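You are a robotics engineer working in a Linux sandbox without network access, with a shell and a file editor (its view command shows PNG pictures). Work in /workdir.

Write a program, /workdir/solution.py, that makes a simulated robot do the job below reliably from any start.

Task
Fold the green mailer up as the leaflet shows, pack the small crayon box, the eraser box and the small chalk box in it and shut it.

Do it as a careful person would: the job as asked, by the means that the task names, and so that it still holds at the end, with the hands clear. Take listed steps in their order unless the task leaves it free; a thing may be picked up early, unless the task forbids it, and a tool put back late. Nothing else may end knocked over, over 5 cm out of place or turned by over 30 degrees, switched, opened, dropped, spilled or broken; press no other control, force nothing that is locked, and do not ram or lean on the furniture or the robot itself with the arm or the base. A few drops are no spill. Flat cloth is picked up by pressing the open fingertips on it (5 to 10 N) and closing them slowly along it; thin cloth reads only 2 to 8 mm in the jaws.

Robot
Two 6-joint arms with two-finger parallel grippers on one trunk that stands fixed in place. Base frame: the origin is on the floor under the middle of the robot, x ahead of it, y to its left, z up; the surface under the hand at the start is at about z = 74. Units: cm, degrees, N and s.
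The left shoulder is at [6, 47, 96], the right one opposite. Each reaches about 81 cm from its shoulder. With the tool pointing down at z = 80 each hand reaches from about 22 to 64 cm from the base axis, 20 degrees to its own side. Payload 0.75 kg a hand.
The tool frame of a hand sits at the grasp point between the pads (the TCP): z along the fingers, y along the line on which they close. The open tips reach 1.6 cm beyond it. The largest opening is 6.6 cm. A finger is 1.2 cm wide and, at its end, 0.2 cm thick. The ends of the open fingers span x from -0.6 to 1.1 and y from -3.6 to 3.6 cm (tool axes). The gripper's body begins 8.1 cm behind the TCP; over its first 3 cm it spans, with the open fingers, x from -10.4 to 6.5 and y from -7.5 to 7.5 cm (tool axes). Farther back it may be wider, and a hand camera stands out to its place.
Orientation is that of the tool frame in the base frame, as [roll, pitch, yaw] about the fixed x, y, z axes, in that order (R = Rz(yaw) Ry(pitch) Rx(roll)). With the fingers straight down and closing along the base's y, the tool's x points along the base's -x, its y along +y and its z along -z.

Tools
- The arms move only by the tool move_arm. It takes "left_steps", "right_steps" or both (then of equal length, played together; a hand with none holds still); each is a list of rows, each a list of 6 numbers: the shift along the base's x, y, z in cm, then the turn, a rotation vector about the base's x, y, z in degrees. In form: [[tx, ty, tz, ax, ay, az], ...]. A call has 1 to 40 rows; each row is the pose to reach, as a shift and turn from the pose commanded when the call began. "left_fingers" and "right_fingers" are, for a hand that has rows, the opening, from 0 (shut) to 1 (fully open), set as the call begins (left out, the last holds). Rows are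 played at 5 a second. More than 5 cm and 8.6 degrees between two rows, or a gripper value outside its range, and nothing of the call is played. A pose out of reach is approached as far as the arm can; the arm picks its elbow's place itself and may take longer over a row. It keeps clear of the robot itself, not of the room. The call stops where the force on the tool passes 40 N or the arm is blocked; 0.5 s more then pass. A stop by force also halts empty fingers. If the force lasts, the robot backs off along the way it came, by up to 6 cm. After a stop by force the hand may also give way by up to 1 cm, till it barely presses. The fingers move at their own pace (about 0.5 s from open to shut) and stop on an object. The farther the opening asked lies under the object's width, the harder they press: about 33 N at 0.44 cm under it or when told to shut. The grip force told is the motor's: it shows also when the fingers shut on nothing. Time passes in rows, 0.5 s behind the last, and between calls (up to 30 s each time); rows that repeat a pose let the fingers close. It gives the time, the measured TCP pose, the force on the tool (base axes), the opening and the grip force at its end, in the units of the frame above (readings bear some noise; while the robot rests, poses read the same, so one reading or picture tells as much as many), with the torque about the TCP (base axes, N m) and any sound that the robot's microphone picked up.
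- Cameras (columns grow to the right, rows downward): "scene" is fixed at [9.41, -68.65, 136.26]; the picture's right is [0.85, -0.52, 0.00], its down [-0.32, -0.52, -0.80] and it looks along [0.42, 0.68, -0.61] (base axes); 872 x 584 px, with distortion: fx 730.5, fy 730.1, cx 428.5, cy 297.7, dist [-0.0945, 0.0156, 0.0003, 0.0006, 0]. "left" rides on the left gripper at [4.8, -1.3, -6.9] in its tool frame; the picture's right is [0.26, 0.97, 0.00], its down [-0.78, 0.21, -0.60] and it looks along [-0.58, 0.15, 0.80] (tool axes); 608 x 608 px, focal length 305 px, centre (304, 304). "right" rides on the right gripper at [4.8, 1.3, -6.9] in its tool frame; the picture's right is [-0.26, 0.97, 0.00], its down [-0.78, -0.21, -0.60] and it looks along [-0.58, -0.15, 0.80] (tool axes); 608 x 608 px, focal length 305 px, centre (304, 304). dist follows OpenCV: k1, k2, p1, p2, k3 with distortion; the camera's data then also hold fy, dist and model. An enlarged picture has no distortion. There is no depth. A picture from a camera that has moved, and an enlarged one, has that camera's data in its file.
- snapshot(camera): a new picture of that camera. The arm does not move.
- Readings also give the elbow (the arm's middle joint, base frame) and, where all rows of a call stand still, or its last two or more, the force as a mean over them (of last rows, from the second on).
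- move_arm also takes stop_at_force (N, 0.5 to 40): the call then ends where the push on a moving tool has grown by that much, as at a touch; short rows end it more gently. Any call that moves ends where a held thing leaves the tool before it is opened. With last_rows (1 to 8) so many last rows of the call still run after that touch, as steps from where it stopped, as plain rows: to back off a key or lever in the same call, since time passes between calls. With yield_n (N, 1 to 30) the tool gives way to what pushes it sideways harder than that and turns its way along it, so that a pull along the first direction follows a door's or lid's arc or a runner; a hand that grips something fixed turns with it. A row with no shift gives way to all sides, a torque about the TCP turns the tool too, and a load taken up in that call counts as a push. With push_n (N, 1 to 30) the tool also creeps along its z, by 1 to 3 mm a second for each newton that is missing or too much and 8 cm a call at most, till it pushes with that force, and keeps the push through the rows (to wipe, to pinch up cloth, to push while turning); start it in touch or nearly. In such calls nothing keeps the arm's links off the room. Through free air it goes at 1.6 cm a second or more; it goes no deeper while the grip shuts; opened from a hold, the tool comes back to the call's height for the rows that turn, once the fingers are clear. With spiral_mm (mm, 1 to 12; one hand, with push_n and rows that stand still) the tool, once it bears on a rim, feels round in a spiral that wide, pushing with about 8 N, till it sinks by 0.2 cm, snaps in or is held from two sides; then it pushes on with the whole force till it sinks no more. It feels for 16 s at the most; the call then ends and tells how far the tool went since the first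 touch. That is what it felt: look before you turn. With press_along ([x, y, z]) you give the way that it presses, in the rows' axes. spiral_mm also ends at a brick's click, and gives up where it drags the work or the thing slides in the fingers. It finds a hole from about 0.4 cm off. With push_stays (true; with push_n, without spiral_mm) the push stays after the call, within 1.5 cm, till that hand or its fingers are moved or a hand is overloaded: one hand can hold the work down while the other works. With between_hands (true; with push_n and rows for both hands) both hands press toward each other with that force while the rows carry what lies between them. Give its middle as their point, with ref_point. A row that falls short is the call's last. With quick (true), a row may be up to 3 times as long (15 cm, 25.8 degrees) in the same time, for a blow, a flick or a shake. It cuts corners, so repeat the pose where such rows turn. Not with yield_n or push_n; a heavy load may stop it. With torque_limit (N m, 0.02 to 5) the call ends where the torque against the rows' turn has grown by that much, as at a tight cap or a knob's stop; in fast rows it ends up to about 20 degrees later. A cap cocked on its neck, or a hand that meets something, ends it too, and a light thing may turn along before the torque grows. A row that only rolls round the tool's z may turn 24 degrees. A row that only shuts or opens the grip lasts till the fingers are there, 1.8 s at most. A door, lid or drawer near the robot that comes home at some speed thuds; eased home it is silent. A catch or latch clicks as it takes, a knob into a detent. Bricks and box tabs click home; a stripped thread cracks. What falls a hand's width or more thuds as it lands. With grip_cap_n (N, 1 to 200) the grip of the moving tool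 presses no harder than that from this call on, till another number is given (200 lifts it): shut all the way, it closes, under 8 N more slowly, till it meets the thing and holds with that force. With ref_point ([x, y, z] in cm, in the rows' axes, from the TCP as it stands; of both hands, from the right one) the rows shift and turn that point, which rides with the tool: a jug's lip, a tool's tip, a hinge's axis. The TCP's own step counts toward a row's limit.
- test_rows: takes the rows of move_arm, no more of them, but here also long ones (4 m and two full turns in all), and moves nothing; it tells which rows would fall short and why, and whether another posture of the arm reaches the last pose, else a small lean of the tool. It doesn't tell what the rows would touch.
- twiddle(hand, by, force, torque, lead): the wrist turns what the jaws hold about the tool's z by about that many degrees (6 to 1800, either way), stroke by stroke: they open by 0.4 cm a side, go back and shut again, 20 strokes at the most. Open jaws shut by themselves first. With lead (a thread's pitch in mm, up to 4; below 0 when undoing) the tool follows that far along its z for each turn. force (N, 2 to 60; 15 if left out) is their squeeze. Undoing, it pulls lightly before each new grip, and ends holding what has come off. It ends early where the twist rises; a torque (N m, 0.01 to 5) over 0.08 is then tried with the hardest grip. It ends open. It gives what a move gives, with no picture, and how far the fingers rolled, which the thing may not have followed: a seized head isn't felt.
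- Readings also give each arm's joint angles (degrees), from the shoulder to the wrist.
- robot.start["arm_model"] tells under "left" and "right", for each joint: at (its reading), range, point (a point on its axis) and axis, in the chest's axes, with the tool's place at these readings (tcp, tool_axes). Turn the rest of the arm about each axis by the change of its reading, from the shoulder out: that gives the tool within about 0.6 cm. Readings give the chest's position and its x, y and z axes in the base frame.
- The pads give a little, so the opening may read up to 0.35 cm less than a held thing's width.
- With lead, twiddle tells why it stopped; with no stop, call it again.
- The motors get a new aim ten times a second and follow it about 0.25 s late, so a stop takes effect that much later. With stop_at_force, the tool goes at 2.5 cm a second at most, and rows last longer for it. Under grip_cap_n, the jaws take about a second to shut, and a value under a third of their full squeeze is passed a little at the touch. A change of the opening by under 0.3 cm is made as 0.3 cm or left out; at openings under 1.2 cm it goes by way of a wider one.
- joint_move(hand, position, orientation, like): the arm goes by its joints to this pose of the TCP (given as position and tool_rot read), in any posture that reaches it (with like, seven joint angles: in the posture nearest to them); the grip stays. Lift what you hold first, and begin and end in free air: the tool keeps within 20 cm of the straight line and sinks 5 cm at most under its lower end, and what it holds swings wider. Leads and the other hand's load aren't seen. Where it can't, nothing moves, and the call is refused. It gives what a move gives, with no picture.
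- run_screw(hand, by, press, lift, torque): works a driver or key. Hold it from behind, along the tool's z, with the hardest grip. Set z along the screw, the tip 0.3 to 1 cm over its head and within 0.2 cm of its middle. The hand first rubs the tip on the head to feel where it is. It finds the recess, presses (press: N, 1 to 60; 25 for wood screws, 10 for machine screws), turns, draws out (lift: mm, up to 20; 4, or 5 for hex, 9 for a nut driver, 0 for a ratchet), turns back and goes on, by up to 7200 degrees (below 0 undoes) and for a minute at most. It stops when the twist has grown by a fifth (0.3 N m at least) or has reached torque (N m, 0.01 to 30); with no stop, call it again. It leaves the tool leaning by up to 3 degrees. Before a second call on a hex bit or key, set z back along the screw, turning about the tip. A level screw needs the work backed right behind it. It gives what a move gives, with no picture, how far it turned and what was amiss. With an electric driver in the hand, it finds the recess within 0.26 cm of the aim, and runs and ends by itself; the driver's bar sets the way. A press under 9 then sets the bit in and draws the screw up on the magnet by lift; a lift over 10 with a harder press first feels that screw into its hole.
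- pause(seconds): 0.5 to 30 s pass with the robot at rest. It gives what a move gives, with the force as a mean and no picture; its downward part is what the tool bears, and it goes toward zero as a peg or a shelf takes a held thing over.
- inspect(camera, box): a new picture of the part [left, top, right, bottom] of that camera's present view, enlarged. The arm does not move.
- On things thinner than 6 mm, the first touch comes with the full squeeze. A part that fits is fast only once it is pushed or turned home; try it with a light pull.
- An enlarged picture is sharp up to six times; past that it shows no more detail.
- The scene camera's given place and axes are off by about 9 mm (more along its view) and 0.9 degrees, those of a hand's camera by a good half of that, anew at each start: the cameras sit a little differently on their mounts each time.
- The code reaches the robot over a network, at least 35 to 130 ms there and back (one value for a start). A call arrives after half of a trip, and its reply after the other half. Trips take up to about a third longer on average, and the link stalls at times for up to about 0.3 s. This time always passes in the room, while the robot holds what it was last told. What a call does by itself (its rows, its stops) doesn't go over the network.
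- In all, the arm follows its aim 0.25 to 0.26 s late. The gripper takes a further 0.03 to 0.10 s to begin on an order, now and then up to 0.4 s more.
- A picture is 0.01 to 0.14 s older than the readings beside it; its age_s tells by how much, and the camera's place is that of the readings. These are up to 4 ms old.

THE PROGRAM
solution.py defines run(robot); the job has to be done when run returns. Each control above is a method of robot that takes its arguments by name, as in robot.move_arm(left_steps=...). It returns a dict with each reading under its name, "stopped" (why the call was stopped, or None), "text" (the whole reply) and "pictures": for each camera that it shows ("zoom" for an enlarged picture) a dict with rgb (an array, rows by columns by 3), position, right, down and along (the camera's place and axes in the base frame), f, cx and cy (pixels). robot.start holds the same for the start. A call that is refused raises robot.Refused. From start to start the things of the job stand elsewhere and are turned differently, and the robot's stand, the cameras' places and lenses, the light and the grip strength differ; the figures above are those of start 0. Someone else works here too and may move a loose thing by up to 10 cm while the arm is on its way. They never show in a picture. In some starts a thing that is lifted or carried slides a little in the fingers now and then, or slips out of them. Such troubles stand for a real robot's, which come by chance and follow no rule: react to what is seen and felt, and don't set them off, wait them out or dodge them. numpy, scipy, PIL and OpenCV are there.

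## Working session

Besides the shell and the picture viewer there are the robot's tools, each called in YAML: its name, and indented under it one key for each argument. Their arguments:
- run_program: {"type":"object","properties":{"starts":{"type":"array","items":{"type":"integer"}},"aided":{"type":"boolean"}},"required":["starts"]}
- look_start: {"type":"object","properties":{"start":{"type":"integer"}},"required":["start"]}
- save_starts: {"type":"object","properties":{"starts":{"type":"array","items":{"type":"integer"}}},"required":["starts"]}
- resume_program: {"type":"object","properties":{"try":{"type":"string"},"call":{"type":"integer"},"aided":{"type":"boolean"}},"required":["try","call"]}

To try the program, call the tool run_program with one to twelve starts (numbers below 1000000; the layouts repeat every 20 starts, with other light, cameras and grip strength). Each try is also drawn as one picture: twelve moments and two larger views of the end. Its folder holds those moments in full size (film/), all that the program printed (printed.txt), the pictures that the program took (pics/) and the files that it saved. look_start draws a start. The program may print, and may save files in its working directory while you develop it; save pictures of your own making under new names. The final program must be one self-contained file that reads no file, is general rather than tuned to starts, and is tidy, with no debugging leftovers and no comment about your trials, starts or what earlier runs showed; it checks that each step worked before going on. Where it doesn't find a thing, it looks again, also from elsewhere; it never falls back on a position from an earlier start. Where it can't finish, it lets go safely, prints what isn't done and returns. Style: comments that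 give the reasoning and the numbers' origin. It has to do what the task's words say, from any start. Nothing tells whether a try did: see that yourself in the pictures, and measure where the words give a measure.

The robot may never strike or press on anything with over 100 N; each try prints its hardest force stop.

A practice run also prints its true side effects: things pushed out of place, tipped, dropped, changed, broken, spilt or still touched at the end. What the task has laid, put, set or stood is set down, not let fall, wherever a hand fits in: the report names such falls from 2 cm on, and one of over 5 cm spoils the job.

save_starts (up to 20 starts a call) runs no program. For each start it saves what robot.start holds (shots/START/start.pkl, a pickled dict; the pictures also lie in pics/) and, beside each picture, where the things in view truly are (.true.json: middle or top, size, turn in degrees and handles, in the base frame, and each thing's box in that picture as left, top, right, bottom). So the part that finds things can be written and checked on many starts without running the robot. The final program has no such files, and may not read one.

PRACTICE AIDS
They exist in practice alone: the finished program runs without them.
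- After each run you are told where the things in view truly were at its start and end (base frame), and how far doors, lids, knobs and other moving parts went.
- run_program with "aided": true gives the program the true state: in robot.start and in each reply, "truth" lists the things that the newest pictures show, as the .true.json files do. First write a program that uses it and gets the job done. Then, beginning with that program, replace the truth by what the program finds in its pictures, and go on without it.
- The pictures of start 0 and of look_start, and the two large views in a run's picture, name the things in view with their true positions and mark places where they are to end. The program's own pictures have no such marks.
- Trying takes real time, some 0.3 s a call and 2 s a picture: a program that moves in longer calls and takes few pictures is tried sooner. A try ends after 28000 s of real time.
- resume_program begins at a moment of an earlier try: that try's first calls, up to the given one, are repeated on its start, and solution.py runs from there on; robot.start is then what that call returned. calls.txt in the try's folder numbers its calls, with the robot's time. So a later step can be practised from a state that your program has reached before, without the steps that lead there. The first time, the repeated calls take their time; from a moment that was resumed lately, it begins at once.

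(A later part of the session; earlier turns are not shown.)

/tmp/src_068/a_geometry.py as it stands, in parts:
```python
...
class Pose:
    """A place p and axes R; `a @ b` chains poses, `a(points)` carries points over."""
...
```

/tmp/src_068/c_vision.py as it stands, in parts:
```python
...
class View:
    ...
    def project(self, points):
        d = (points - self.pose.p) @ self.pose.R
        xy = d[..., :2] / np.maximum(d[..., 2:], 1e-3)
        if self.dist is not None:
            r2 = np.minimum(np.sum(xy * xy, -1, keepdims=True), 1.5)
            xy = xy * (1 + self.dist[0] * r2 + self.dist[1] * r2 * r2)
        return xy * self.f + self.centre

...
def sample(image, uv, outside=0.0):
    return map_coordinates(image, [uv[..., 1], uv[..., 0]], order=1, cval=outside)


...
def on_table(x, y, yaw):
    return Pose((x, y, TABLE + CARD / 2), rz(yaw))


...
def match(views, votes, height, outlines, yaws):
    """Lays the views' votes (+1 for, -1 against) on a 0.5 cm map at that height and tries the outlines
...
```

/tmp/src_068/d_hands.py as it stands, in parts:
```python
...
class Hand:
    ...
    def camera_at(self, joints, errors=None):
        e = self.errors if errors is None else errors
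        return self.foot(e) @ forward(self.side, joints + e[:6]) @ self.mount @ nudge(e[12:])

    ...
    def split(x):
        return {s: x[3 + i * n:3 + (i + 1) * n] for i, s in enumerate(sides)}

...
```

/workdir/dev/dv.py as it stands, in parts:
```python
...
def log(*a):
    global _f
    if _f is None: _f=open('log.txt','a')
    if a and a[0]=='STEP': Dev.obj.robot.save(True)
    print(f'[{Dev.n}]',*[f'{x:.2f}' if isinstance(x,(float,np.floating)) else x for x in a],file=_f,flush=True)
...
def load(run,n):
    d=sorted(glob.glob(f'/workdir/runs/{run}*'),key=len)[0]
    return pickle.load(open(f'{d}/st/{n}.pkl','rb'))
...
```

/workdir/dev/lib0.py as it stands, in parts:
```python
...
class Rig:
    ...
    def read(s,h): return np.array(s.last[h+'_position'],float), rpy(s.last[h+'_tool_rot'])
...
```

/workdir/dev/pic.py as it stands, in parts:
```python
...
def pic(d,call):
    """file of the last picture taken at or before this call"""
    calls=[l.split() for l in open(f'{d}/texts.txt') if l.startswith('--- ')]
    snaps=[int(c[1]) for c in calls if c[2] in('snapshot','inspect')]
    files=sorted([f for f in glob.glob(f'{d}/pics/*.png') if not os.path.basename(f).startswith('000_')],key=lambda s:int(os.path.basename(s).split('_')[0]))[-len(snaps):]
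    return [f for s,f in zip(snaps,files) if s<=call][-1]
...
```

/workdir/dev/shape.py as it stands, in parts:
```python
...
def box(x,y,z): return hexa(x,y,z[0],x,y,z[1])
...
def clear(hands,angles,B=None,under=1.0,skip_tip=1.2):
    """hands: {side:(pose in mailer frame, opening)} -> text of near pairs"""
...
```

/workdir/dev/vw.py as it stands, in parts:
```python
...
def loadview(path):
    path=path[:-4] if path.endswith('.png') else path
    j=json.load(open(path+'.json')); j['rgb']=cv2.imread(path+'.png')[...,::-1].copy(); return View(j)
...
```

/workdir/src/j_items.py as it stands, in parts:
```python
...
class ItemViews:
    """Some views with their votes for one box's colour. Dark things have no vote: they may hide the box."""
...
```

```bash
cd /workdir; dev/lg 260 074 24 | sed -n '/STEP 7/,/STEP 11/p' | grep -v '^\[[0-9]*\] LOOK' | cut -c1-260; echo; dev/lg 260 074 34 | sed -n '/STEP 9/,/STEP 11/p' | grep -v '^\[[0-9]*\] LOOK' | cut -c1-260;  dev/lg 200 074 34 | sed -n '/STEP 14/,$p' | head -12
```

```text
[337] STEP 7 pack the eraser box
[338] hold:139 r e[-0.1 0.3 0.3] F[0 3 0] w0.21 mailer(33.2,-9.1,74.2,-107,0)
[343] seek eraser box [39.18 18.67 74.48] 93.55 1.00
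[345] pick 3.50 [0.1 0.04 -0.1] -0.46 0.98 off [0.13 0.17 -0.02] 0.1
[347] pick 0 [-0.02 0.09 -0.19] 0.17 0.98 off [0.22 0.2 -0.21] 0.2
[349] pick 0 [0 0.07 -0.05] -0.13 0.99 off [0.28 0.21 -0.26] 0.1
[351] pick:69 l e[-0.1 0 0] F[1 1 0] w4.13 
[352] take:158 eraser(39.0,18.6,81.2,4,0)
[353] swing_to:28
[354] in hand [-0.01 0.07 0.13] [0.06 -0.38 0.19] 0.99
[355] lay_in:115 eraser(31.7,-13.5,82.8,-17,15)
[356] lay_in:117 l e[0 0.1 0] F[-6 -5 1] w4.11 eraser(31.9,-13.7,78.7,-17,14)
[357] lay_in:119 l e[0.1 -0.2 0.1] F[-7 -5 2] w4.11 lid=2 eraser(31.6,-13.8,76.2,-17,14)
[358] lay_in:120 l e[0.1 -0.1 -0.1] F[-2 -2 1] w4.11 eraser(31.7,-13.6,75.6,-17,14)
[359] lay_in:122 l e[0.1 -0.1 -0.1] F[-2 -2 2] w4.61 eraser(31.6,-13.7,75.1,-16,0)
[364] inside [('eraser box', 1066, array([2.2, 6.6])), ('chalk box', 0, 0), ('crayon box', 0, 0)]
[364] STEP 8 pack the chalk box
[365] pack:169 mailer(32.8,-9.1,74.1,-107,0)
[369] seek chalk box [39.32 10.7 74.4] 93.15 0.84
[370] hold:139 r e[-0.4 0 0.3] F[-3 1 1] w0.21 mailer(33.5,-16.1,74.2,-106,0)
[372] pick 3.50 [0.1 0.07 -0.13] 0.10 0.99 off [0.3 0.2 -0.13] 0.3
[374] pick 0 [-0.02 0.07 -0.1] -0.03 1.00 off [0.37 0.23 -0.23] 0.2
[376] pick 0 [-0.03 0 -0.06] 0.01 1.00 off [0.37 0.26 -0.29] 0.2
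[378] pick:69 l e[-0.1 -0.1 -0.1] F[0 0 1] w3.54 
[379] take:158 chalk(39.2,10.5,81.1,4,0)
[380] swing_to:28
[381] hold:139 r e[-0.1 0.3 0.3] F[4 -2 5] w0.21 mailer(33.6,-9.7,74.1,-107,0)
[382] in hand [-0.01 -0.03 0.09] [-0.77 -0.32 0.51] 1.01
[383] lay_in:115 chalk(35.1,-4.6,82.8,-17,15)
[384] lay_in:117 l e[0.1 -0.1 0] F[-6 -4 2] w3.54 chalk(35.2,-5.0,78.6,-17,14)
[385] lay_in:119 l e[0.2 -0.1 0.1] F[-7 -6 1] w3.54 chalk(35.2,-5.0,76.1,-17,14)
[386] lay_in:120 l e[0.1 -0.1 -0.1] F[2 1 0] w3.54 chalk(35.3,-4.8,75.6,-17,14)
[387] lay_in:122 l e[0 -0.1 -0.2] F[1 0 1] w4.03 chalk(35.3,-4.6,75.1,-17,0)
[392] inside [('eraser box', 1099, array([2.2, 6.6])), ('chalk box', 1470, array([-7 , -3.5])), ('crayon box', 0, 0)]
[392] STEP 9 pack the crayon box
[397] seek crayon box [39.27 27.15 74.35] 93.52 0.93
[399] pick 3.50 [-0.01 0.04 -0.12] -0.40 0.97 off [0.22 0.17 -0.17] 0.1
[401] pick 0 [-0.02 -0.01 -0.1] -0.11 0.98 off [0.2 0.18 -0.27] 0.0
[403] pick 0 [-0.06 0.03 -0.07] 0.06 0.98 off [0.23 0.24 -0.34] 0.1
[405] pick:69 l e[0 0 -0.1] F[-1 -2 1] w4.94 
[406] take:158 crayon(39.1,26.9,81.3,3,0)
[407] swing_to:28
[408] in hand [-0.02 -0.14 0.02] [0.2 0.14 0.37] 0.98
[409] lay_in:115 crayon(33.4,-9.0,82.4,-17,5)
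[410] lay_in:117 l e[0.1 0 0.1] F[-5 -4 0] w4.94 crayon(33.7,-9.3,79.5,-17,3)
[411] lay_in:119 l e[0.1 -0.1 0] F[-7 -6 1] w4.94 crayon(33.6,-9.3,76.8,-17,0)
[412] lay_in:120 l e[-0.1 -0.2 -0.1] F[-4 -3 1] w4.94 crayon(33.6,-9.0,76.3,-17,1)
[413] lay_in:122 l e[-0.1 0 -0.1] F[0 -1 1] w5.44 crayon(33.6,-9.0,75.1,-17,0)
[418] inside [('eraser box', 1035, array([2.4, 6.6])), ('chalk box', 1369, array([-7 , -3.6])), ('crayon box', 1709, array([-3., 2]))]
[418] STEP 10 leave the wings room beside the boxes
[422] room -7.00
[422] STEP 11 fold the left wing in

[387] STEP 9 pack the crayon box
[392] seek crayon box [47.09 25.56 74.32] 2.53 0.94
[394] pick 3.50 [0.04 0.11 -0.02] 0.07 0.99 off [0.45 -0.15 -0.1] -0.4
[396] pick 0 [-0.01 0.02 -0.06] 0.28 0.99 off [0.47 -0.17 -0.17] -0.1
[398] pick 0 [0 -0.01 0.01] -0.17 0.98 off [0.46 -0.16 -0.16] -0.3
[400] pick:69 l e[0 0 0] F[0 2 0] w4.94 
[401] take:158 crayon(46.6,25.6,81.1,93,0)
[402] swing_to:28
[403] in hand [0 -0.17 -0.02] [0.73 -0.3 0.11] 0.98
[404] lay_in:115 crayon(33.1,-8.7,82.4,163,6)
[405] lay_in:117 l e[-0.1 0.1 0.1] F[-7 -6 0] w4.94 crayon(33.5,-8.7,79.3,163,2)
[406] lay_in:119 l e[0 -0.1 0.2] F[-7 -7 1] w4.94 crayon(33.1,-8.9,76.8,163,0)
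[407] lay_in:120 l e[0 -0.2 -0.1] F[-3 -2 1] w4.94 crayon(33.1,-8.7,76.2,163,0)
[408] lay_in:122 l e[-0.1 -0.2 -0.1] F[0 0 0] w5.45 crayon(33.1,-8.5,75.1,163,0)
[413] inside [('eraser box', 1504, array([2.6, 7])), ('chalk box', 2202, array([-6.9, 5.4])), ('crayon box', 2151, array([-3.1, 2]))]
[413] STEP 10 leave the wings room beside the boxes
[417] room 7.10
[417] STEP 11 fold the left wing in
[501] STEP 14 shut the lid
[503] swing_lid_down:111 r e[0.1 0.4 0.6] F[-2 3 4] w4.32 lid=24 tuck=112
[504] swing_lid_down:115 r e[-0.2 0 0.3] F[5 -6 5] w4.34 lid=67 tuck=105
[505] swing_lid_down:119 r e[-0.2 0.2 0.7] F[5 -6 9] w4.75 lid=82 tuck=97
[506] swing_lid_down:121 r e[-0.2 0.4 1.4] F[1 -2 20] w4.7 
[513] LOOK shut_lid:133 3 941 0.99 [932, 892, 732] moved [-0.1 -0.1] 1 off None at [33.61 -10.51] -74 {'lid': 83}
[515] set_backstop:54 l e[0 0 -0.3] F[8 6 -3] w0.0 
[517] swing_lid_down:119 r e[-0.1 0.2 0.7] F[4 -6 9] w4.73 
[518] swing_lid_down:121 r e[-0.1 0.3 1.4] F[3 -5 20] w4.68 tuck=94
[525] LOOK shut_lid:133 3 995 0.99 [990, 811, 798] moved [0 0] 0 off None at [33.58 -10.48] -73 {'lid': 82}
[527] set_backstop:54 l e[0 0.1 -0.2] F[8 5 -4] w0.0 
[529] swing_lid_down:119 r e[-0.1 0.2 0.8] F[5 -5 13] w4.68 
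```

```bash
cd /workdir; ls runs/074_start24 | head -20; ls runs/074_start24/pics | sed -n '300,312p'; grep -c . runs/074_start24/texts.txt; grep -A14 -- '--- 413 ' runs/074_start24/texts.txt | cut -c1-400
```

```text
calls.txt
film
film.png
log.txt
looks
pics
printed.txt
solution.py
st
texts.txt
520_right.png
525_scene.json
525_scene.png
526_left.json
526_left.png
527_right.json
527_right.png
532_scene.json
532_scene.png
533_left.json
533_left.png
541_scene.json
541_scene.png
10397
--- 413 move_arm {'left_fingers': 0.8181818181818182}
clock: 773.5
left_position: [33.9, -8.91, 77.69]
left_tool_rot: [176.9, 28.4, 158.1]
left_force: [-0.5, -0.2, 1.3]
left_mean force: [-0.87, 0.46, 0.84]
left_wrist_torque: [-0.01, -0.04, 0.01]
left_grip_width: 5.44
left_gripper_force: 0.1
left_joint angles: [70.7, 58.7, 0.0, 53.2, -28.8, 54.5, 63.7]
left_elbow: [15.52, 19.89, 106.5]
right_position: [35.77, -18.92, 83.9]
right_tool_rot: [177.8, -56.7, 75.7]
right_force: [-0.1, -1.2, 3.8]
right_mean force: [0.12, -1.37, 3.76]
```

```bash
cd /workdir; cat dev/pic.py; cat dev/vw.py | head -40; cat > /tmp/q.py <<'E'
import sys,glob,re,pickle,os
sys.path.insert(0,'/workdir/dev')
from ex import *
for d in sorted(glob.glob('/workdir/runs/068_start*')+glob.glob('/workdir/runs/074_start*')):
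    L=open(d+'/log.txt').read().split('\n')
    pos={}; out=[]
    looks=sorted(int(os.path.basename(f)[:-4]) for f in glob.glob(d+'/looks/*.pkl'))
    for l in L:
        m=re.match(r'\[(\d+)\]',l)
        if not m: continue
        n=int(m[1])
        for k,v in re.findall(r'(crayon|eraser|chalk|mailer)\(([-\d.,]+)\)',l): pos[k]=[float(x) for x in v.split(',')]
        if 'lay_in' in l and re.search(r'w(4\.6|4\.0|5\.4)\d',l) and re.search(r'(crayon|eraser|chalk)\(',l):
            k=re.search(r'(crayon|eraser|chalk)\(',l)[1]
            lk=pickle.load(open(f'{d}/looks/{max(x for x in looks if x<n)}.pkl','rb')); t=lk['truth'][0]
            B=on_table(*t['centre'][:2],t['yaw']); B2=on_table(*pos['mailer'][:2],pos['mailer'][3])
            if np.linalg.norm(B.p-B2.p)>0.5: B=B2; k2='*'
            else: k2=''
            out.append(f"{k}{k2} {B.inv()(pos[k][:3])[:2].round(2)}")
    print(d[-11:],out)
E
dev/py /tmp/q.py
```

```text
import glob,os
def pic(d,call):
    """file of the last picture taken at or before this call"""
    calls=[l.split() for l in open(f'{d}/texts.txt') if l.startswith('--- ')]
    snaps=[int(c[1]) for c in calls if c[2] in('snapshot','inspect')]
    files=sorted([f for f in glob.glob(f'{d}/pics/*.png') if not os.path.basename(f).startswith('000_')],key=lambda s:int(os.path.basename(s).split('_')[0]))[-len(snaps):]
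    return [f for s,f in zip(snaps,files) if s<=call][-1]
if __name__=='__main__':
    import sys
    for a in sys.argv[2:]: print(pic(sys.argv[1],int(a)))
import sys; sys.path.insert(0,'/workdir/dev')
from dv import *
from f_survey import *
import json
def loadview(path):
    path=path[:-4] if path.endswith('.png') else path
    j=json.load(open(path+'.json')); j['rgb']=cv2.imread(path+'.png')[...,::-1].copy(); return View(j)
def overlay(view,pose,angles,k=1,col=(0,0,255),img=None):
    if img is None: img=cv2.resize(view.rgb[...,::-1].copy(),None,fx=k,fy=k,interpolation=cv2.INTER_CUBIC)
    poses={n:pose@p for n,p in folded(angles).items()}
    S=edge_samples(0.2); P=np.zeros((len(S),3))
    for i,n in enumerate(NAMES):
        m=S[:,0]==i; P[m]=poses[n](np.c_[S[m,1:3],np.zeros(m.sum())])
    vis=(ray_hits(poses,view.pose.p,P-view.pose.p).min(1)>0.99)&view.shows(P)
    for u,v in view.project(P[vis]): cv2.circle(img,(int(round((u+.5)*k-.5)),int(round((v+.5)*k-.5))),1 if k>1 else 0,col,-1)
    return img
/068_start1 []
068_start11 ['eraser* [5.04 0.2 ]', 'chalk [-5.14  0.5 ]', 'crayon [-0.29 -0.09]']
068_start12 []
068_start13 ['eraser [ 5.22 -0.06]', 'chalk [-4.93  0.15]', 'crayon* [-0.51 -0.05]']
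068_start19 []
/068_start3 ['eraser* [4.43 0.21]', 'chalk [-5.03  0.03]', 'crayon [-0.34  0.11]']
/068_start7 ['eraser [4.75 0.11]', 'chalk [-5.12  0.  ]', 'crayon [-0.48 -0.15]']
/068_start9 ['eraser [4.88 0.45]', 'chalk [-4.93  0.38]', 'crayon [-0.41 -0.02]']
074_start20 ['eraser [5.1  0.09]', 'chalk [-4.94 -0.26]', 'crayon* [-0.54  0.05]']
074_start22 ['eraser [ 4.71 -0.02]', 'chalk [-5.15  0.1 ]', 'crayon [-0.38 -0.12]']
074_start24 ['eraser [ 4.84 -0.09]', 'chalk* [-5.37  0.13]', 'crayon [-0.45 -0.24]']
074_start25 ['eraser [4.88 0.45]', 'chalk [-4.84  0.09]', 'crayon [-0.25  0.13]']
074_start26 ['eraser [4.93 0.58]', 'chalk [-5.49  0.3 ]', 'crayon [-0.12  0.07]']
074_start28 ['eraser [ 4.84 -0.09]', 'chalk [-5.   -0.06]', 'crayon [-0.38 -0.12]']
074_start30 ['eraser* [4.75 0.2 ]', 'chalk [-5.22 -0.03]', 'crayon* [-0.6  -0.07]']
074_start34 ['eraser [5.04 0.29]', 'chalk [-5.26  0.8 ]', 'crayon [-0.54 -0.28]']
074_start35 ['eraser [4.87 0.13]', 'chalk [-5.08  0.54]', 'crayon [-0.15  0.16]']
074_start36 ['eraser [5.16 0.22]', 'chalk [-4.93  0.38]', 'crayon [-0.25  0.13]']
074_start38 ['eraser [5.07 0.19]', 'chalk [-4.94 -0.34]', 'crayon [-0.13 -0.25]']
074_start39 ['eraser [4.82 0.32]', 'chalk [-5.18  0.19]', 'crayon [-0.35  0.1 ]']
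```

```bash
cd /workdir; cat dev/shape.py | head -60; cat > /tmp/q.py <<'E'
import sys,glob,re,pickle,os
sys.path.insert(0,'/workdir/dev')
from ex import *
from vw import loadview
from pic import pic
for d in sorted(glob.glob('/workdir/runs/074_start*')):
    L=open(d+'/log.txt').read()
    n=int(re.findall(r'\[(\d+)\] room',L)[0])
    w=pickle.load(open(f'{d}/st/{n-1}.pkl','rb'))
    v=loadview(pic(d,n)); v.pose=w.hands['left'].camera_at(w.hands['left'].joints)
    grid = np.moveaxis(np.mgrid[-8.4:8.45:0.1, -5:5.55:0.1, 1.75:2][..., 0], 0, -1)
    shown = {item: sample(ItemViews(item, [v], w.cast, 18).votes[0], v.project(w.box(grid))) > 0.5 for item in ITEMS}
    T={item: grid[binary_opening(mask, np.ones((3, 3)))] for item, mask in shown.items()}
    print(d[-7:],n,pic(d,n)[-12:],(w.box.inv()@v.pose).p,[(i.name[:5],len(t),np.percentile(t[:,1],(1,99)) if len(t) else 0) for i,t in T.items()])
E
dev/py /tmp/q.py
```

```text
"""dev: box model of the gripper (tip frame), clearances and drawings"""
from vw import *
from scipy.spatial import cKDTree
def hexa(x0,y0,z0,x1,y1,z1):
    return np.array([(x,y,z0) for x,y in ((x0[0],y0[0]),(x0[1],y0[0]),(x0[1],y0[1]),(x0[0],y0[1]))]+[(x,y,z1) for x,y in ((x1[0],y1[0]),(x1[1],y1[0]),(x1[1],y1[1]),(x1[0],y1[1]))],float)
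def box(x,y,z): return hexa(x,y,z[0],x,y,z[1])
def parts(w,side='right'):
    P={}; c=1.3 if side=='right' else -1.3
    for s in (-1,1):
        P[f'f{s:+d}']=hexa((-.5,.5),(s*w/2,s*(w/2+.15)),0,(-3.2,2.2),(s*(w/2+.75),s*(w/2+3.1)),-7)
        P[f'c{s:+d}']=box((-2.6,2.0),(s*(w/2+.75),s*(w/2+3.3)),(-7,-9.3))
    P['rail']=box((-2.8,2.0),(-7.5,7.5),(-9.3,-11.8))
    P['cam']=box((2,6.1),(c-1.1,c+1.1),(-9.6,-11.7))
    P['motor']=box((-4,1.5),(-2.5,2.5),(-11.8,-15.5))
    P['d405']=np.array([(x,y,z) for y in (-2.2,2.2) for x,z in ((-7.2,-15.9),(-11.9,-13.9),(-11,-11.6),(-4,-13.8))])
    P['wrist']=box((-3.5,2),(-3,3),(-15.5,-23))
    return P
ED=[(0,1),(1,2),(2,3),(3,0),(4,5),(5,6),(6,7),(7,4),(0,4),(1,5),(2,6),(3,7)]
FA=[(0,1,2,3),(4,5,6,7),(0,1,5,4),(1,2,6,5),(2,3,7,6),(3,0,4,7)]
_c={}
def cloud(w,side):
    k=(round(w,1),side)
    if k not in _c:
        out={}
        for n,V in parts(w,side).items():
            pts=[]
            for a,b,c,d in FA:
                nu=int(max(np.linalg.norm(V[b]-V[a]),np.linalg.norm(V[c]-V[d]))/0.35)+2; nv=int(max(np.linalg.norm(V[d]-V[a]),np.linalg.norm(V[c]-V[b]))/0.35)+2
                u,v=[g.ravel()[:,None] for g in np.meshgrid(np.linspace(0,1,nu),np.linspace(0,1,nv))]
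                pts.append((1-v)*((1-u)*V[a]+u*V[b])+v*((1-u)*V[d]+u*V[c]))
            out[n]=np.vstack(pts)
        _c[k]=out
    return _c[k]
def pdist(name,pose,P):
    q=pose.inv()(P); o=PANELS[name]['outline']; d=np.full(len(q),1e3)
    for a,b in zip(o,np.roll(o,-1,0)):
        t=np.clip((q[:,:2]-a)@(b-a)/((b-a)@(b-a)),0,1); d=np.minimum(d,np.linalg.norm(q[:,:2]-a-t[:,None]*(b-a),axis=1))
    d[within(o,q[:,:2])]=0
    return np.hypot(d,q[:,2])-CARD/2
def clear(hands,angles,B=None,under=1.0,skip_tip=1.2):
    """hands: {side:(pose in mailer frame, opening)} -> text of near pairs"""
    poses=folded(angles); out=[]; C={}
    for side,(T,w) in hands.items():
        C[side]={n:T(p[p[:,2]<-skip_tip]) for n,p in cloud(w,side).items()}
        for n,P in C[side].items():
            for name in NAMES:
                if np.abs(poses[name].R[2,2]-1)<1e-3 and abs(poses[name].p[2])<1e-3: continue
                q=poses[name].inv()(P); o=PANELS[name]['outline']
                m=(np.abs(q[:,2])<under+.2)&np.all(q[:,:2]>o.min(0)-under,1)&np.all(q[:,:2]<o.max(0)+under,1)
                if m.any():
                    d=pdist(name,poses[name],P[m]).min()
                    if d<under: out.append(f'{side[0]}.{n}-{name}:{d:.1f}')
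            if n[0]!='f' and P[:,2].min()<under+0.5: out.append(f'{side[0]}.{n}-table:{P[:,2].min():.1f}')
            if B is not None:
                W=B(P); d=np.hypot(np.maximum(W[:,0]-17,0),np.maximum(W[:,2]-83,0)).min()
                if d<under: out.append(f'{side[0]}.{n}-platform:{d:.1f}')
        if B is not None:
            tool=B@T@NOMINAL_TIP.inv(); q=inverse(side,tool); wd=wrist_distance(side,tool)
            if not (wd<58 and q[1]<65 and 18<q[4]<118 and max(abs(q[3]),abs(q[5]))<160): out.append(f'{side[0]} REACH d{wd:.0f} q{q[1:].round()}')
    if len(C)==2:
start20 419 452_left.png [-0.24 -7.88 13.85] [('erase', 1205, array([-1.4,  3.5])), ('chalk', 2056, array([-3.2,  4.1])), ('crayo', 1982, array([-2.82,  4.8 ]))]
start22 389 426_left.png [-0.63 -7.28 14.13] [('erase', 905, array([-0.6,  3.4])), ('chalk', 1871, array([-3.1,  4.4])), ('crayo', 1597, array([-2. ,  4.6]))]
start24 422 457_left.png [-0.58 -7.29 13.33] [('erase', 986, array([-1.01,  3.3 ])), ('chalk', 1345, array([-3.5,  4.2])), ('crayo', 1658, array([-2.6,  4.4]))]
start25 437 471_left.png [-0.68 -6.64 13.52] [('erase', 837, array([-0.1,  3.4])), ('chalk', 2158, array([-2.74,  4.3 ])), ('crayo', 1625, array([-1.5,  4.7]))]
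start26 387 422_left.png [ 0.24 -8.26 14.14] [('erase', 1193, array([-1.8,  3.5])), ('chalk', 1268, array([-3.2,  4.2])), ('crayo', 1908, array([-3.1,  4.6]))]
start28 404 437_left.png [-0.12 -8.07 13.53] [('erase', 1154, array([-1.8,  3.1])), ('chalk', 1909, array([-3.3,  4.2])), ('crayo', 2064, array([-3.3,  4.6]))]
start30 384 420_left.png [-0.02 -8.46 13.04] [('erase', 1338, array([-2.4,  3.2])), ('chalk', 2254, array([-2.9 ,  4.15])), ('crayo', 2168, array([-3. ,  4.6]))]
start34 417 451_left.png [ 0.2  -9.   14.16] [('erase', 1561, array([-2.6,  3.4])), ('chalk', 2166, array([-3. ,  4.8])), ('crayo', 2125, array([-3.1,  4.3]))]
start35 440 473_left.png [-0.16 -8.23 13.69] [('erase', 1243, array([-1.96,  3.4 ])), ('chalk', 1794, array([-3.1,  4.7])), ('crayo', 2123, array([-3.1,  4.8]))]
start36 392 429_left.png [-0.62 -8.   13.53] [('erase', 1205, array([-1.3,  3.5])), ('chalk', 1281, array([-3.3,  4.5])), ('crayo', 2126, array([-2.9,  4.8]))]
start38 432 466_left.png [-0.07 -8.51 13.92] [('erase', 1296, array([-1.9,  3.4])), ('chalk', 897, array([-3. ,  4.4])), ('crayo', 2016, array([-2.9,  4.6]))]
start39 452 485_left.png [ 0.4  -9.36 14.01] [('erase', 1541, array([-2.8,  3.5])), ('chalk', 997, array([-2.8,  4.2])), ('crayo', 1989, array([-3.2,  4.6]))]
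```

```bash
cd /workdir; cat > /tmp/q.py <<'E'
import sys; sys.path.insert(0,'/workdir/dev')
from ex import *
from shape import clear
A=dict(front=90,back=92,lid=0,tuck=0,outerL=90,outerR=90,topL=90,topR=90,innerL=90,innerR=90,earFL=90,earFR=90,earBL=90,earBR=90)
for it in ITEMS:
  for y in (0.6,0.9,1.2):
    print(it.name,y,clear({'left':(Pose((it.x,y,it.height),ry(it.roll)@rx(LEAN)@CAM_FRONT),it.size[0])},A,PACKING,under=1.5))
E
dev/py /tmp/q.py; dev/lg 200 074 38 | sed -n '/STEP 14/,$p' | head -30 | cut -c1-150;  dev/lg 200 074 26 | sed -n '/STEP 14/,$p' | head -30 | cut -c1-150
```

```text
eraser box 0.6 l.f-1-front:1.1 l.f-1-earFR:1.0 l.f-1-outerR:1.2 l.f-1-topR:0.5 l.f-1-innerR:0.5 l.c-1-front:1.5 l.f+1-front:0.3 l.c+1-front:0.2 l.rail-front:0.9 l.d405-lid:0.1 l.d405-tuck:-0.1
eraser box 0.9 l.f-1-front:1.4 l.f-1-earFR:1.0 l.f-1-outerR:1.2 l.f-1-topR:0.5 l.f-1-innerR:0.5 l.f+1-front:0.6 l.c+1-front:0.4 l.rail-front:0.8 l.d405-lid:0.0 l.d405-tuck:-0.1
eraser box 1.2 l.f-1-earFR:1.1 l.f-1-outerR:1.2 l.f-1-topR:0.5 l.f-1-innerR:0.5 l.f+1-front:0.9 l.c+1-front:0.7 l.rail-front:0.8 l.d405-lid:-0.0 l.d405-tuck:-0.1
chalk box 0.6 l.f-1-front:0.3 l.c-1-front:0.2 l.f+1-front:1.0 l.f+1-earFL:0.9 l.f+1-outerL:1.0 l.f+1-topL:0.4 l.f+1-innerL:0.4 l.c+1-front:1.4 l.rail-front:0.9 l.d405-lid:0.0 l.d405-tuck:-0.1
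chalk box 0.9 l.f-1-front:0.6 l.c-1-front:0.4 l.f+1-front:1.3 l.f+1-earFL:0.9 l.f+1-outerL:1.0 l.f+1-topL:0.4 l.f+1-innerL:0.4 l.rail-front:0.8 l.d405-lid:-0.0 l.d405-tuck:-0.1
chalk box 1.2 l.f-1-front:0.9 l.c-1-front:0.7 l.f+1-front:1.5 l.f+1-earFL:0.9 l.f+1-outerL:1.0 l.f+1-topL:0.4 l.f+1-innerL:0.4 l.rail-front:0.8 l.d405-lid:-0.0 l.d405-tuck:-0.1
crayon box 0.6 l.f-1-front:1.3 l.f+1-front:1.3 l.d405-tuck:-0.1
crayon box 0.9 l.f-1-front:1.5 l.f+1-front:1.5 l.d405-tuck:-0.1
crayon box 1.2 l.d405-tuck:-0.1
[516] STEP 14 shut the lid
[518] set_backstop:54 l e[0 -0.1 -0.2] F[7 4 -4] w0.0 
[520] swing_lid_down:111 r e[0 0.3 0.8] F[-2 5 2] w4.33 back=91 lid=21 tuck=112
[521] swing_lid_down:115 r e[-0.2 0.2 0.6] F[3 -4 5] w4.37 lid=63
[522] swing_lid_down:119 r e[-0.1 0.1 0.4] F[2 -4 2] w4.76 lid=83 tuck=96
[523] swing_lid_down:121 r e[-0.2 0.1 0.5] F[-1 -1 4] w4.76 lid=91 tuck=89
[530] LOOK shut_lid:133 3 867 0.99 [859, 851, 726] moved [0.3 -0.1] 0 off [-0.47 0.26] 0.3 {'lid': (86, 91), 'topL': (72, 94), 'innerL': (96, 86), 'to
[532] set_backstop:54 l e[-0.1 -0.1 -0.1] F[7 4 -3] w0.0 
[534] swing_lid_down:119 r e[0 0.1 0] F[3 -5 0] w4.78 
[535] swing_lid_down:121 r e[0 0.2 0.3] F[0 0 9] w4.72 
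[542] LOOK shut_lid:133 3 896 0.99 [886, 853, 744] moved [0 0] 0 off [-0.44 0.23] 0.2 {'lid': (86, 92), 'topL': (71, 94), 'innerL': (97, 86), 'topR': 
[544] set_backstop:54 l e[-0.1 0 -0.2] F[6 4 -4] w0.0 
[546] swing_lid_down:119 r e[0.1 0.1 0] F[3 -4 0] w4.78 
[547] swing_lid_down:121 r e[0.1 0.2 0.3] F[0 0 10] w4.7 
[554] LOOK shut_lid:133 3 872 0.99 [860, 790, 723] moved [0 0] 0 off [-0.45 0.24] 0.2 {'lid': (86, 92), 'topL': (70, 94), 'innerL': (97, 86), 'topR': 
[554] TROUBLE the lid does not stay shut
[555] LOOK recover:162 1 287 0.99 moved [0 -0.2] 0 off [-0.64 0.13] 0.2 {'front': (80, 89), 'back': (91, 91), 'lid': (85, 92), 'tuck': (91, 88), 'topL
[559] LOOK recover:164 3 897 0.99 moved [0 0.2] 0 off [-0.44 0.22] 0.2 {'front': (92, 89), 'back': (91, 91), 'lid': (86, 92), 'topL': (72, 94), 'inner
[561] set_backstop:54 l e[0.1 -0.1 0] F[7 5 -4] w0.0 
[563] swing_lid_down:119 r e[0.2 0.4 0] F[2 -5 1] w4.78 
[564] swing_lid_down:121 r e[0.2 0.4 0.4] F[0 -2 8] w4.74 
[571] LOOK shut_lid:133 3 898 0.99 [887, 847, 748] moved [0 0] 0 off [-0.44 0.25] 0.2 {'lid': (86, 92), 'topL': (71, 94), 'innerL': (99, 86), 'topR': 
[573] set_backstop:54 l e[0.1 -0.1 -0.2] F[7 4 -4] w0.0 
[575] swing_lid_down:119 r e[0.1 0 -0.1] F[2 -3 2] w4.78 
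[576] swing_lid_down:121 r e[0.1 0 0.4] F[2 -3 7] w4.73 
[583] LOOK shut_lid:133 3 867 0.99 [856, 809, 720] moved [0.1 0] 0 off [-0.44 0.19] 0.4 {'lid': (86, 92), 'topL': (70, 94), 'innerL': (99, 86), 'topR'
[585] set_backstop:54 l e[0 -0.1 0] F[5 3 -4] w0.0 
[587] swing_lid_down:119 r e[0 0.2 0] F[3 -4 1] w4.78 
[588] swing_lid_down:121 r e[0.1 0.2 0.4] F[-1 0 8] w4.73 
[595] LOOK shut_lid:133 3 904 0.99 [895, 851, 750] moved [0 0] 0 off [-0.42 0.25] 0.2 {'lid': (86, 92), 'topL': (70, 94), 'innerL': (99, 86), 'topR': 
[471] STEP 14 shut the lid
[473] swing_lid_down:111 r e[0.1 0.5 1.1] F[-1 3 4] w4.29 lid=21 tuck=108
[474] swing_lid_down:113 lid=4 tuck=61
[480] LOOK shut_lid:133 3 763 0.90 [676, 649, 678] moved [-0.1 -0.2] 1 off [-0.06 -0.39] -0.9 {'earFL': (82, 89), 'topL': (84, 94), 'innerL': (93, 86)
[484] LOOK hold:129 3 771 0.91 moved [-0.1 0] 0 off [-0.11 -0.28] -0.8 {'earBL': (79, 89), 'topL': (83, 94), 'innerL': (93, 86), 'topR': (71, 91), 'in
[486] shut_on_card:113 r e[0 0.1 0] F[1 2 1] w0.19 tuck=57
[487] hold:135 r e[-0.1 0.1 0.2] F[0 -2 3] w0.19 lid=1 tuck=2
[488] hold:139 r e[0 0.1 0.2] F[0 4 -2] w0.19 lid=4 tuck=-4 mailer(34.9,-9.7,74.2,-101,0)
[491] LOOK fold_wing:29 2 457 0.99 moved [0.1 0.9] 0 off [-0.11 -0.38] -0.0 {'topL': (83, 94), 'wingL': (91, 97), 'topR': (72, 91), 'innerR': (97, 88)
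[493] fold_wing:38 l e[0 -0.1 -0.1] F[2 5 -3] w0.0 
[494] fold_wing:38 l e[-0.1 -0.1 0.1] F[-3 -3 0] w0.0 wingL=130
[495] fold_wing:38 l e[0.3 -0.2 0] F[-5 -5 1] w0.0 wingL=164
[496] fold_wing:39 l e[0.1 -0.4 -0.3] F[4 2 -2] w0.0 
[497] fold_wing:41 wingL=97
[500] LOOK fold_wing:29 2 462 0.99 moved [0 0.1] -1 off [-0.04 -0.37] -0.6 {'topL': (83, 94), 'wingL': (89, 97), 'topR': (72, 91), 'innerR': (97, 88)}
[502] fold_wing:38 l e[0 0.1 -0.1] F[2 4 -2] w0.0 
[503] fold_wing:38 l e[0 0 -0.1] F[0 2 -2] w0.0 wingL=130
[504] fold_wing:38 l e[0.3 -0.3 -0.1] F[-5 -6 0] w0.0 wingL=172 mailer(35.0,-9.8,74.2,-103,0)
[505] fold_wing:39 l e[0.5 -0.5 0] F[-3 -6 1] w0.0
[506] fold_wing:41 wingL=103
[509] LOOK fold_wing:29 2 451 0.99 moved [0 0] 0 off [-0.05 -0.4] -0.8 {'topL': (83, 94), 'wingL': (91, 103), 'topR': (71, 91), 'innerR': (97, 88)}
[510] open_and_leave:108 r e[0 -0.1 -0.1] F[-1 3 -2] w3.5 tuck=13
[516] LOOK hold:129 3 770 0.88 moved [0.1 0] 0 off [-0.11 -0.5] -1.1 {'topL': (82, 94), 'wingL': (92, 103), 'earFR': (82, 89), 'earBR': (79, 89), 'top
[518] shut_on_card:113 l e[0.1 0.2 -0.1] F[1 4 0] w0.19 
[519] hold:135 l e[0.1 0.4 0.6] F[-2 -4 4] w0.19 lid=2 tuck=1 mailer(34.9,-10.0,74.4,-102,3)
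[520] hold:139 l e[-0.1 0.3 0.4] F[1 4 -1] w0.19 lid=7 tuck=-8 mailer(34.8,-10.2,74.2,-76,0)
[523] LOOK fold_wing:29 2 349 0.75 moved [0 1.9] 0 off [-0.16 -0.36] -0.8 {'topL': (81, 94), 'innerL': (94, 86), 'wingL': (92, 103), 'earFR': (82, 89)
[525] fold_wing:38 r e[0 0 -0.1] F[-1 6 -2] w0.0 
[526] fold_wing:38 r e[-0.1 -0.1 -0.1] F[0 5 -1] w0.0 
[527] fold_wing:38 r e[-0.1 -0.1 -0.1] F[0 3 -1] w0.0 
```

```bash
cd /workdir; cat dev/lk.py; cat src/c_vision.py
```

```text
"""replay a look: lk.py run start n -> overlay; green=found, red=against"""
from ex import *
import json
from PIL import Image
def picture(d,cam,k):
    """k-th picture taken (by call number)"""
    names=sorted(glob.glob(f'{d}/pics/*_{cam}.png'),key=lambda s:int(os.path.basename(s).split('_')[0]))
    return names
def load_look(d,n):
    L=pickle.load(open(f'{d}/looks/{n}.pkl','rb'))
    calls=[l.split() for l in open(f'{d}/texts.txt') if l.startswith('--- ')]
    snaps=[int(c[1]) for c in calls if c[2] in('snapshot','inspect')]
    files=sorted([f for f in glob.glob(f'{d}/pics/*.png') if not os.path.basename(f).startswith('000_')],key=lambda s:int(os.path.basename(s).split('_')[0]))[-len(snaps):]
    views=[]
    for k,(cam,pose) in L['cams']:
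        f=files[snaps.index(k)]; assert cam in f,(f,cam)
        p=json.load(open(f[:-3]+'json')); p['rgb']=np.array(Image.open(f).convert('RGB'))
        v=View(p); v.pose=pose; v.file=f; v.camera=cam; views.append(v)
    return L,views
def overlay(views,pose,angles,size=640):
    poses={n:pose@p for n,p in folded(angles).items()}; out=[]
    for v in views:
        panel,P,uv,normal,behind=contour(v,poses); off,found=seek_outline(v,uv,normal,3)
        wrong=(sample(v.vote,uv-4*normal)<0)|(sample(v.vote,uv+4*normal)>0)
        c=uv.mean(0); h=max(60,np.abs(uv-c).max()+15); k=size/(2*h)
        M=np.array([[k,0,size/2-k*c[0]],[0,k,size/2-k*c[1]]]); im=cv2.warpAffine(v.rgb,M,(size,size),flags=cv2.INTER_CUBIC)
        for (u,w),f,b,x in zip(uv@M[:,:2].T+M[:,2],found,np.isinf(behind),wrong):
            if b: cv2.circle(im,(int(u),int(w)),2,(0,255,255) if f else (255,0,0) if x else (255,255,0),-1)
        out.append(im)
    return out
if __name__=='__main__':
    d=glob.glob(f'/workdir/runs/{sys.argv[1]}_start{sys.argv[2]}')[0]; ims=[]
    for n in sys.argv[3:]:
        L,views=load_look(d,int(n)); ims+=overlay(views,*L['fit'],size=480)
    while len(ims)%3: ims.append(ims[0]*0)
    Image.fromarray(np.vstack([np.hstack(ims[i:i+3]) for i in range(0,len(ims),3)])).save('/workdir/pics/m.png')
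from b_mailer import *

# ----------------------------------------------------------------------------------------------
# Pictures
# ----------------------------------------------------------------------------------------------

SHRINK = 4


class View:
    """A picture with its camera's pose (x right, y down, z ahead)."""

    def __init__(self, picture):
        u, _, v = np.linalg.svd(np.array([picture["right"], picture["down"], picture["along"]], float).T)
        self.pose = Pose(picture["position"], u @ v)
        self.f = vec(picture["f"], picture.get("fy", picture["f"]))
        self.centre = vec(picture["cx"], picture["cy"]) - 0.5
        self.dist = picture.get("dist")
        self.rgb = np.asarray(picture["rgb"])
        # The tint is the log ratio of red and of blue to green; the 12 grey levels keep the grain of
        # dark parts out of it. `green` is about 0.4 on the card and about 0 on the table in any light.
        soft = cv2.GaussianBlur(self.rgb.astype(np.float32), (0, 0), 0.7)
        self.tint = np.log((soft[..., ::2] + 12) / (soft[..., 1:2] + 12))
        self.green = -self.tint.max(2)
        self.bright = soft.max(2)
        # Against the light the card is nearly black, yet still green when pooled with its dark neighbours.
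        dark = (self.bright < 24).astype(np.float32)[..., None]
        pooled = cv2.GaussianBlur(np.dstack([self.rgb * dark, dark]), (0, 0), 2.5)
        red, green, blue = np.moveaxis(pooled[..., :3] + pooled[..., 3:] + 1e-6, 2, 0)
        self.green = np.where(dark[..., 0], np.maximum(self.green, np.log(green / np.maximum(red, blue)) - 0.1), self.green)
        self.not_green = self.rgb[..., ::2].mean(2, dtype=np.float32)
        # +1 on card, -1 where there is surely none, 0 on dark things: the robot may hide card there.
        self.vote = np.where(self.green > 0.2, 1, np.where((self.green < 0.1) & (self.bright > 90), -1, 0)).astype(np.float32)
        self.coarse = cv2.resize(self.vote, None, fx=1 / SHRINK, fy=1 / SHRINK, interpolation=cv2.INTER_AREA)

    def depth(self, points):
        return (points - self.pose.p) @ self.pose.R[:, 2]

    def project(self, points):
        d = (points - self.pose.p) @ self.pose.R
        xy = d[..., :2] / np.maximum(d[..., 2:], 1e-3)
        if self.dist is not None:
            r2 = np.minimum(np.sum(xy * xy, -1, keepdims=True), 1.5)
            xy = xy * (1 + self.dist[0] * r2 + self.dist[1] * r2 * r2)
        return xy * self.f + self.centre

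    def shows(self, points, rim=4):
        uv = self.project(points)
        size = vec(*self.rgb.shape[1::-1])
        return (self.depth(points) > 2) & np.all((uv > rim) & (uv < size - 1 - rim), -1)


def sample(image, uv, outside=0.0):
    return map_coordinates(image, [uv[..., 1], uv[..., 0]], order=1, cval=outside)


def sharpest_rise(image, uv, normal, offset):
    """Sub-pixel place of the rise in `image` within 2.5 px of the offset along the normal."""
    e = np.arange(-2.5, 2.6, 0.5)
    profile = sample(image, uv[:, None] + (offset[:, None] + e)[..., None] * normal[:, None])
    rise = np.maximum(np.diff(profile, axis=1), 0) ** 2 + 1e-6
    return offset + rise @ (e[1:] - 0.25) / rise.sum(1)


def contour(view, poses):
    """Points on the panels' edges as the view sees them: panel, place, pixel, outward normal in the
    picture, and how far along the ray just outside of the edge another panel lies (1 = at the edge)."""
    panel = EDGES[:, 0].astype(int)
    R = np.array([poses[n].R for n in NAMES])[panel]
    P = np.einsum("nij,nj->ni", R[:, :, :2], EDGES[:, 1:3]) + np.array([poses[n].p for n in NAMES])[panel]
    along = np.einsum("nij,nj->ni", R[:, :, :2], EDGES[:, 3:5])
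    out = np.cross(along, P - view.pose.p)
    out *= (np.sign(np.sum(out * np.cross(along, R[:, :, 2]), 1)) / np.linalg.norm(out, axis=1))[:, None]
    P = P + R[:, :, 2] * (CARD / 2 * np.sign(np.sum(out * R[:, :, 2], 1)))[:, None]
    seen = view.shows(P)
    panel, P, along, out = panel[seen], P[seen], along[seen], out[seen]
    uv = view.project(P)
    normal = (view.project(P + 0.01 * along) - uv)[:, ::-1] * [1, -1]
    outward = np.sign(np.sum(normal * (view.project(P + 0.01 * out) - uv), 1))
    normal *= (outward / (np.linalg.norm(normal, axis=1) + 1e-12))[:, None]
    hits = ray_hits(poses, view.pose.p, P + 0.3 * out - view.pose.p)
    hits[np.arange(len(P)), panel] = np.inf
    return panel, P, uv, normal, hits.min(1, initial=np.inf)


def overlap(views, pose, angles):
    """The sum of the views' votes inside the mailer's silhouette: a coarse but far-reaching measure of fit."""
    panels = [(pose @ p)(np.pad(PANELS[n]["outline"], ((0, 0), (0, 1)))) for n, p in folded(angles).items()]
    total = 0.0
    for view in views:
        mask = np.zeros(view.coarse.shape, np.uint8)
        for P in panels:
            d = view.depth(P) - 1
            if d.min() < 0:
                P = [c for p, q, a, b in zip(P, np.roll(P, -1, 0), d, np.roll(d, -1))
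                     for c in [p] * int(a > 0) + [p + (q - p) * a / (a - b + 1e-9)] * int(a * b < 0)]
            if len(P) > 2:
                uv = (view.project(np.array(P)) + 0.5) / SHRINK - 0.5
                cv2.fillPoly(mask, [np.round(uv * 16).astype(np.int32)], 1, shift=4)
        total += view.coarse[mask > 0].sum()
    return total


def seek_outline(view, uv, normal, reach):
    """Offsets along the normals to where green gives way to something lit that is not green.
    Dark things don't count: they may be a finger in front of the card."""
    step = 0.5 if reach < 8 else 1.0
    s = np.arange(-reach - 4, reach + 4.01, step)
    k = int(3 / step)
    line = uv[:, None] + s[None, :, None] * normal[:, None]
    green, bright = sample(view.green, line), sample(view.bright, line)
    card = np.cumsum(np.clip((green - 0.1) / 0.15, 0, 1), 1)
    behind = np.cumsum(np.clip((0.25 - green) / 0.15, 0, 1) * np.clip((bright - 45) / 25, 0, 1), 1)
    j = np.arange(k, len(s) - k - 1)
    score = np.minimum(card[:, j] - card[:, j - k], behind[:, j + k] - behind[:, j]) / k
    best = np.argmax(score - 0.3 * np.abs(s[j]) / reach, 1)
    found = score[np.arange(len(uv)), best] > 0.6
    return sharpest_rise(view.not_green, uv, normal, s[j][best] + step / 2), found


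class Fit:
    """Draws the model onto the green outline in some views, by Gauss-Newton steps with a narrowing search.
    Unknown are the mailer's pose, a correction of each camera and the named creases; the `doubt`s
    are their standard deviations beforehand (cm, degrees)."""

    def __init__(self, views, pose, angles, doubt, camera_doubt, crease_doubt=None, reaches=(24, 16, 10, 6, 4, 3)):
        self.views, self.pose, self.angles = views, pose, dict(angles)
        self.creases = list(crease_doubt or {})
        spread = np.r_[doubt, np.tile(np.repeat(camera_doubt, 3), len(views)), [crease_doubt[n] for n in self.creases]]
        prior = np.diag(1 / spread ** 2)
        x = np.zeros(len(spread))
        for reach in reaches:
            J, r, self.panel, self.against = self.measure(reach)
            scale = max(0.7, reach / 5)
            dx = np.zeros(len(x))
            for widen in (3, 2, 1, 1, 1):
                # Neighbouring edge points share their errors, so each counts as twice as noisy.
                w = 1 / (1 + ((r - J @ dx) / (scale * widen)) ** 2) / (2 * scale) ** 2
                information = (J * w[:, None]).T @ J + prior
                dx = np.linalg.solve(information, J.T @ (w * r) - prior @ x)
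            x += dx
            self.apply(dx)
        self.covariance = np.linalg.inv(information)
        self.panel = self.panel[np.abs(r - J @ dx) < 1.5]
        self.support = len(self.panel)
        self.agreement = self.support / (self.support + len(self.against) + 1)
        sd = np.sqrt(np.diag(self.covariance))
        self.pose_sd = sd[:6]
        self.crease_sd = dict(zip(self.creases, sd[len(sd) - len(self.creases):]))

    def measure(self, reach):
        """Derivatives, offsets and panels of the edge points found, and the panels of those that the picture denies."""
        poses = {n: self.pose @ p for n, p in folded(self.angles).items()}
        first_crease = 6 + 6 * len(self.views)
        rows, offsets, panels, against = [], [], [], []
        for k, view in enumerate(self.views):
            panel, P, uv, normal, behind = contour(view, poses)
            offset, found = seek_outline(view, uv, normal, reach)
            use = found & np.isinf(behind)
            wrong = (sample(view.vote, uv - 4 * normal) < 0) | (sample(view.vote, uv + 4 * normal) > 0)
            against.append(panel[wrong & ~found & np.isinf(behind)])
            panel, P, uv, normal = panel[use], P[use], uv[use], normal[use]
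            G = np.stack([np.sum((view.project(P + 0.01 * e) - uv) * normal, 1) / 0.01 for e in np.eye(3)], 1)
            J = np.zeros((len(P), first_crease + len(self.creases)))
            J[:, :6] = np.c_[G, np.radians(np.cross(P - self.pose.p, G))]
            J[:, 6 + 6 * k:12 + 6 * k] = -np.c_[G, np.radians(np.cross(P - view.pose.p, G))]
            for i, name in enumerate(self.creases):
                swing = np.cross(poses[name].R @ PANELS[name]["axis"], P - poses[name](PANELS[name]["pivot"]))
                J[:, first_crease + i] = CARRIED[panel, NAMES.index(name)] * np.radians(np.sum(swing * G, 1))
            rows.append(J)
            offsets.append(offset[use])
            panels.append(panel)
        return np.vstack(rows), np.concatenate(offsets), np.concatenate(panels), np.concatenate(against)

    def apply(self, dx):
        def moved(pose, d):
            return Pose(pose.p + d[:3], rot(d[3:6]) @ pose.R)

        self.pose = moved(self.pose, dx)
        for k, view in enumerate(self.views):
            view.pose = moved(view.pose, dx[6 + 6 * k:])
        for name, d in zip(self.creases, dx[6 + 6 * len(self.views):]):
            self.angles[name] = self.angles.get(name, 0.0) + d


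def on_table(x, y, yaw):
    return Pose((x, y, TABLE + CARD / 2), rz(yaw))


def climb(views, pose, angles, creases):
    """Pattern search for the best overlap, over the pose on the table and the named creases. Each cm
    and degree of change has its price, so that what the views don't show stays as it was believed."""
    price = np.r_[8, 8, 2, np.full(len(creases), 0.5)]

    def state(x):
        return on_table(*pose.p[:2] + x[:2], pose.yaw + x[2]), {**angles, **{n: angles[n] + d for n, d in zip(creases, x[3:])}}

    def score(x):
        return overlap(views, *state(x)) - price @ np.abs(x)

    x = np.zeros(len(price))
    best = score(x)
    for size in (4, 4, 2, 2, 1, 1, 0.5):
        for i in range(len(x))[::-1]:
            if i >= 3 and size == 4:
                values = np.arange(0, 111, 10) - angles[creases[i - 3]]
            else:
                values = x[i] + vec(-2, -1, 1, 2) * size * (1 if i < 2 else 4)
            for value in values:
                trial = np.r_[x[:i], value, x[i + 1:]]
                if (s := score(trial)) > best:
                    x, best = trial, s
    return state(x)


def match(views, votes, height, outlines, yaws):
    """Lays the views' votes (+1 for, -1 against) on a 0.5 cm map at that height and tries the outlines
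    on it everywhere. Returns the best pose, and the share of the outlines that had a vote for it."""
    cell, x0, y0 = 0.5, -15.0, -85.0
    half = int(np.linalg.norm(np.vstack(outlines), axis=1).max() / cell) + 4
    Y, X = np.meshgrid(np.arange(y0, 75, cell), np.arange(x0, 100, cell))
    P = np.stack([X, Y, np.full_like(X, height)], -1)
    # At a grazing angle, upright things would smear far over the map.
    steep = [np.linalg.norm(P - v.pose.p, axis=2) < 2.5 * (v.pose.p[2] - height) for v in views]
    laid = np.array([ok * v.shows(P) * sample(vote, v.project(P)) for v, vote, ok in zip(views, votes, steep)], np.float32)
    total, best = np.clip(laid.sum(0), -1, 1), (-np.inf,)
    for yaw in yaws:
        shape = np.zeros((2 * half + 1, 2 * half + 1), np.uint8)
        for outline in outlines:
            corners = (outline @ rz(yaw)[:2, :2].T / cell + half)[:, ::-1]
            cv2.fillPoly(shape, [np.round(corners * 16).astype(np.int32)], 1, shift=4)
        rim = cv2.dilate(shape, np.ones((9, 9), np.uint8)) - shape
        _, score, _, (j, i) = cv2.minMaxLoc(cv2.matchTemplate(total, shape - np.float32(0.5) * rim, cv2.TM_CCORR))
        if score > best[0]:
            share = np.mean(laid[:, i:i + len(shape), j:j + len(shape)].max(0)[shape > 0] > 0)
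            best = (score, on_table(x0 + (i + half) * cell, y0 + (j + half) * cell, yaw), share)
    return best[1:]


def find_blank(views):
    votes = [np.where(v.green > 0.22, 1.0, -1.0 * (v.bright > 70)) for v in views]
    return match(views, votes, TABLE + CARD, [p["outline"] for p in PANELS.values()], range(-180, 180, 4))


def find_fingertips(views, tip, opening):
    """Corrects `tip`, the fingertips' pose in a hand camera's frame, on the open fingers' outline.
    The fingers are what stays dark in all views while the room behind them changes."""
    view = views[0]
    image = np.max([v.bright for v in views], 0)
    table = np.median(image[:200])
    t = np.linspace(0.15, 0.9, 14)[:, None]
    points, along, middle = [], [], []
    for s in (-1, 1):
        # Outline edges of a finger, triangulated from pictures at several openings: the 1 cm wide
        # end, and the first 2 cm of the inner far edge and of the outer near edge.
        for a, b in (((0.5, 0, 0), (-0.5, 0, 0)), ((-0.5, 0, 0), (-1.28, 0.21, -2)), ((0.46, 0.09, 0), (0.83, 0.94, -2))):
            a, b = ((vec(*c) + [0, opening / 2, 0]) * [1, s, 1] for c in (a, b))
            points.append(a + t * (b - a))
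            along.append(np.tile(unit(b - a), (len(t), 1)))
            middle.append(np.tile(vec(0, s * (opening / 2 + 0.3), -1.2), (len(t), 1)))
    points, along, middle = np.vstack(points), np.vstack(along), np.vstack(middle)

    def pixels(pose, P):
        d = pose(P)
        return d[:, :2] / d[:, 2:] * view.f + view.centre

    x = np.zeros(6)
    for reach in (18, 12, 8, 5, 3):
        pose = tip @ nudge(x)
        uv = pixels(pose, points)
        normal = (pixels(pose, points + 0.01 * along) - uv)[:, ::-1] * [1, -1]
        normal *= (np.sign(np.sum(normal * (uv - pixels(pose, middle)), 1)) / np.linalg.norm(normal, axis=1))[:, None]
        s = np.arange(-reach - 3, reach + 3.1)
        lit = np.clip((sample(image, uv[:, None] + s[None, :, None] * normal[:, None]) / table - 0.4) / 0.3, 0, 1)
        rise = lit[:, 4:] - lit[:, :-4]
        best = np.argmax(rise - 0.3 * np.abs(s[2:-2]) / reach, 1)
        found = rise[np.arange(len(uv)), best] > 0.5
        edge = uv + sharpest_rise(image, uv, normal, s[2:-2][best])[:, None] * normal

        def misfit(x):
            off = np.sum((pixels(tip @ nudge(x), points) - edge) * normal, 1)[found]
            return np.r_[off / max(1.0, reach / 5), x[:3] / 1.0, x[3:] / 0.4]

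        result = least_squares(misfit, x, loss="soft_l1")
        x = result.x
    return tip @ nudge(x), np.sum(np.abs(result.fun[:-6]) < 1.5) / len(points)
```

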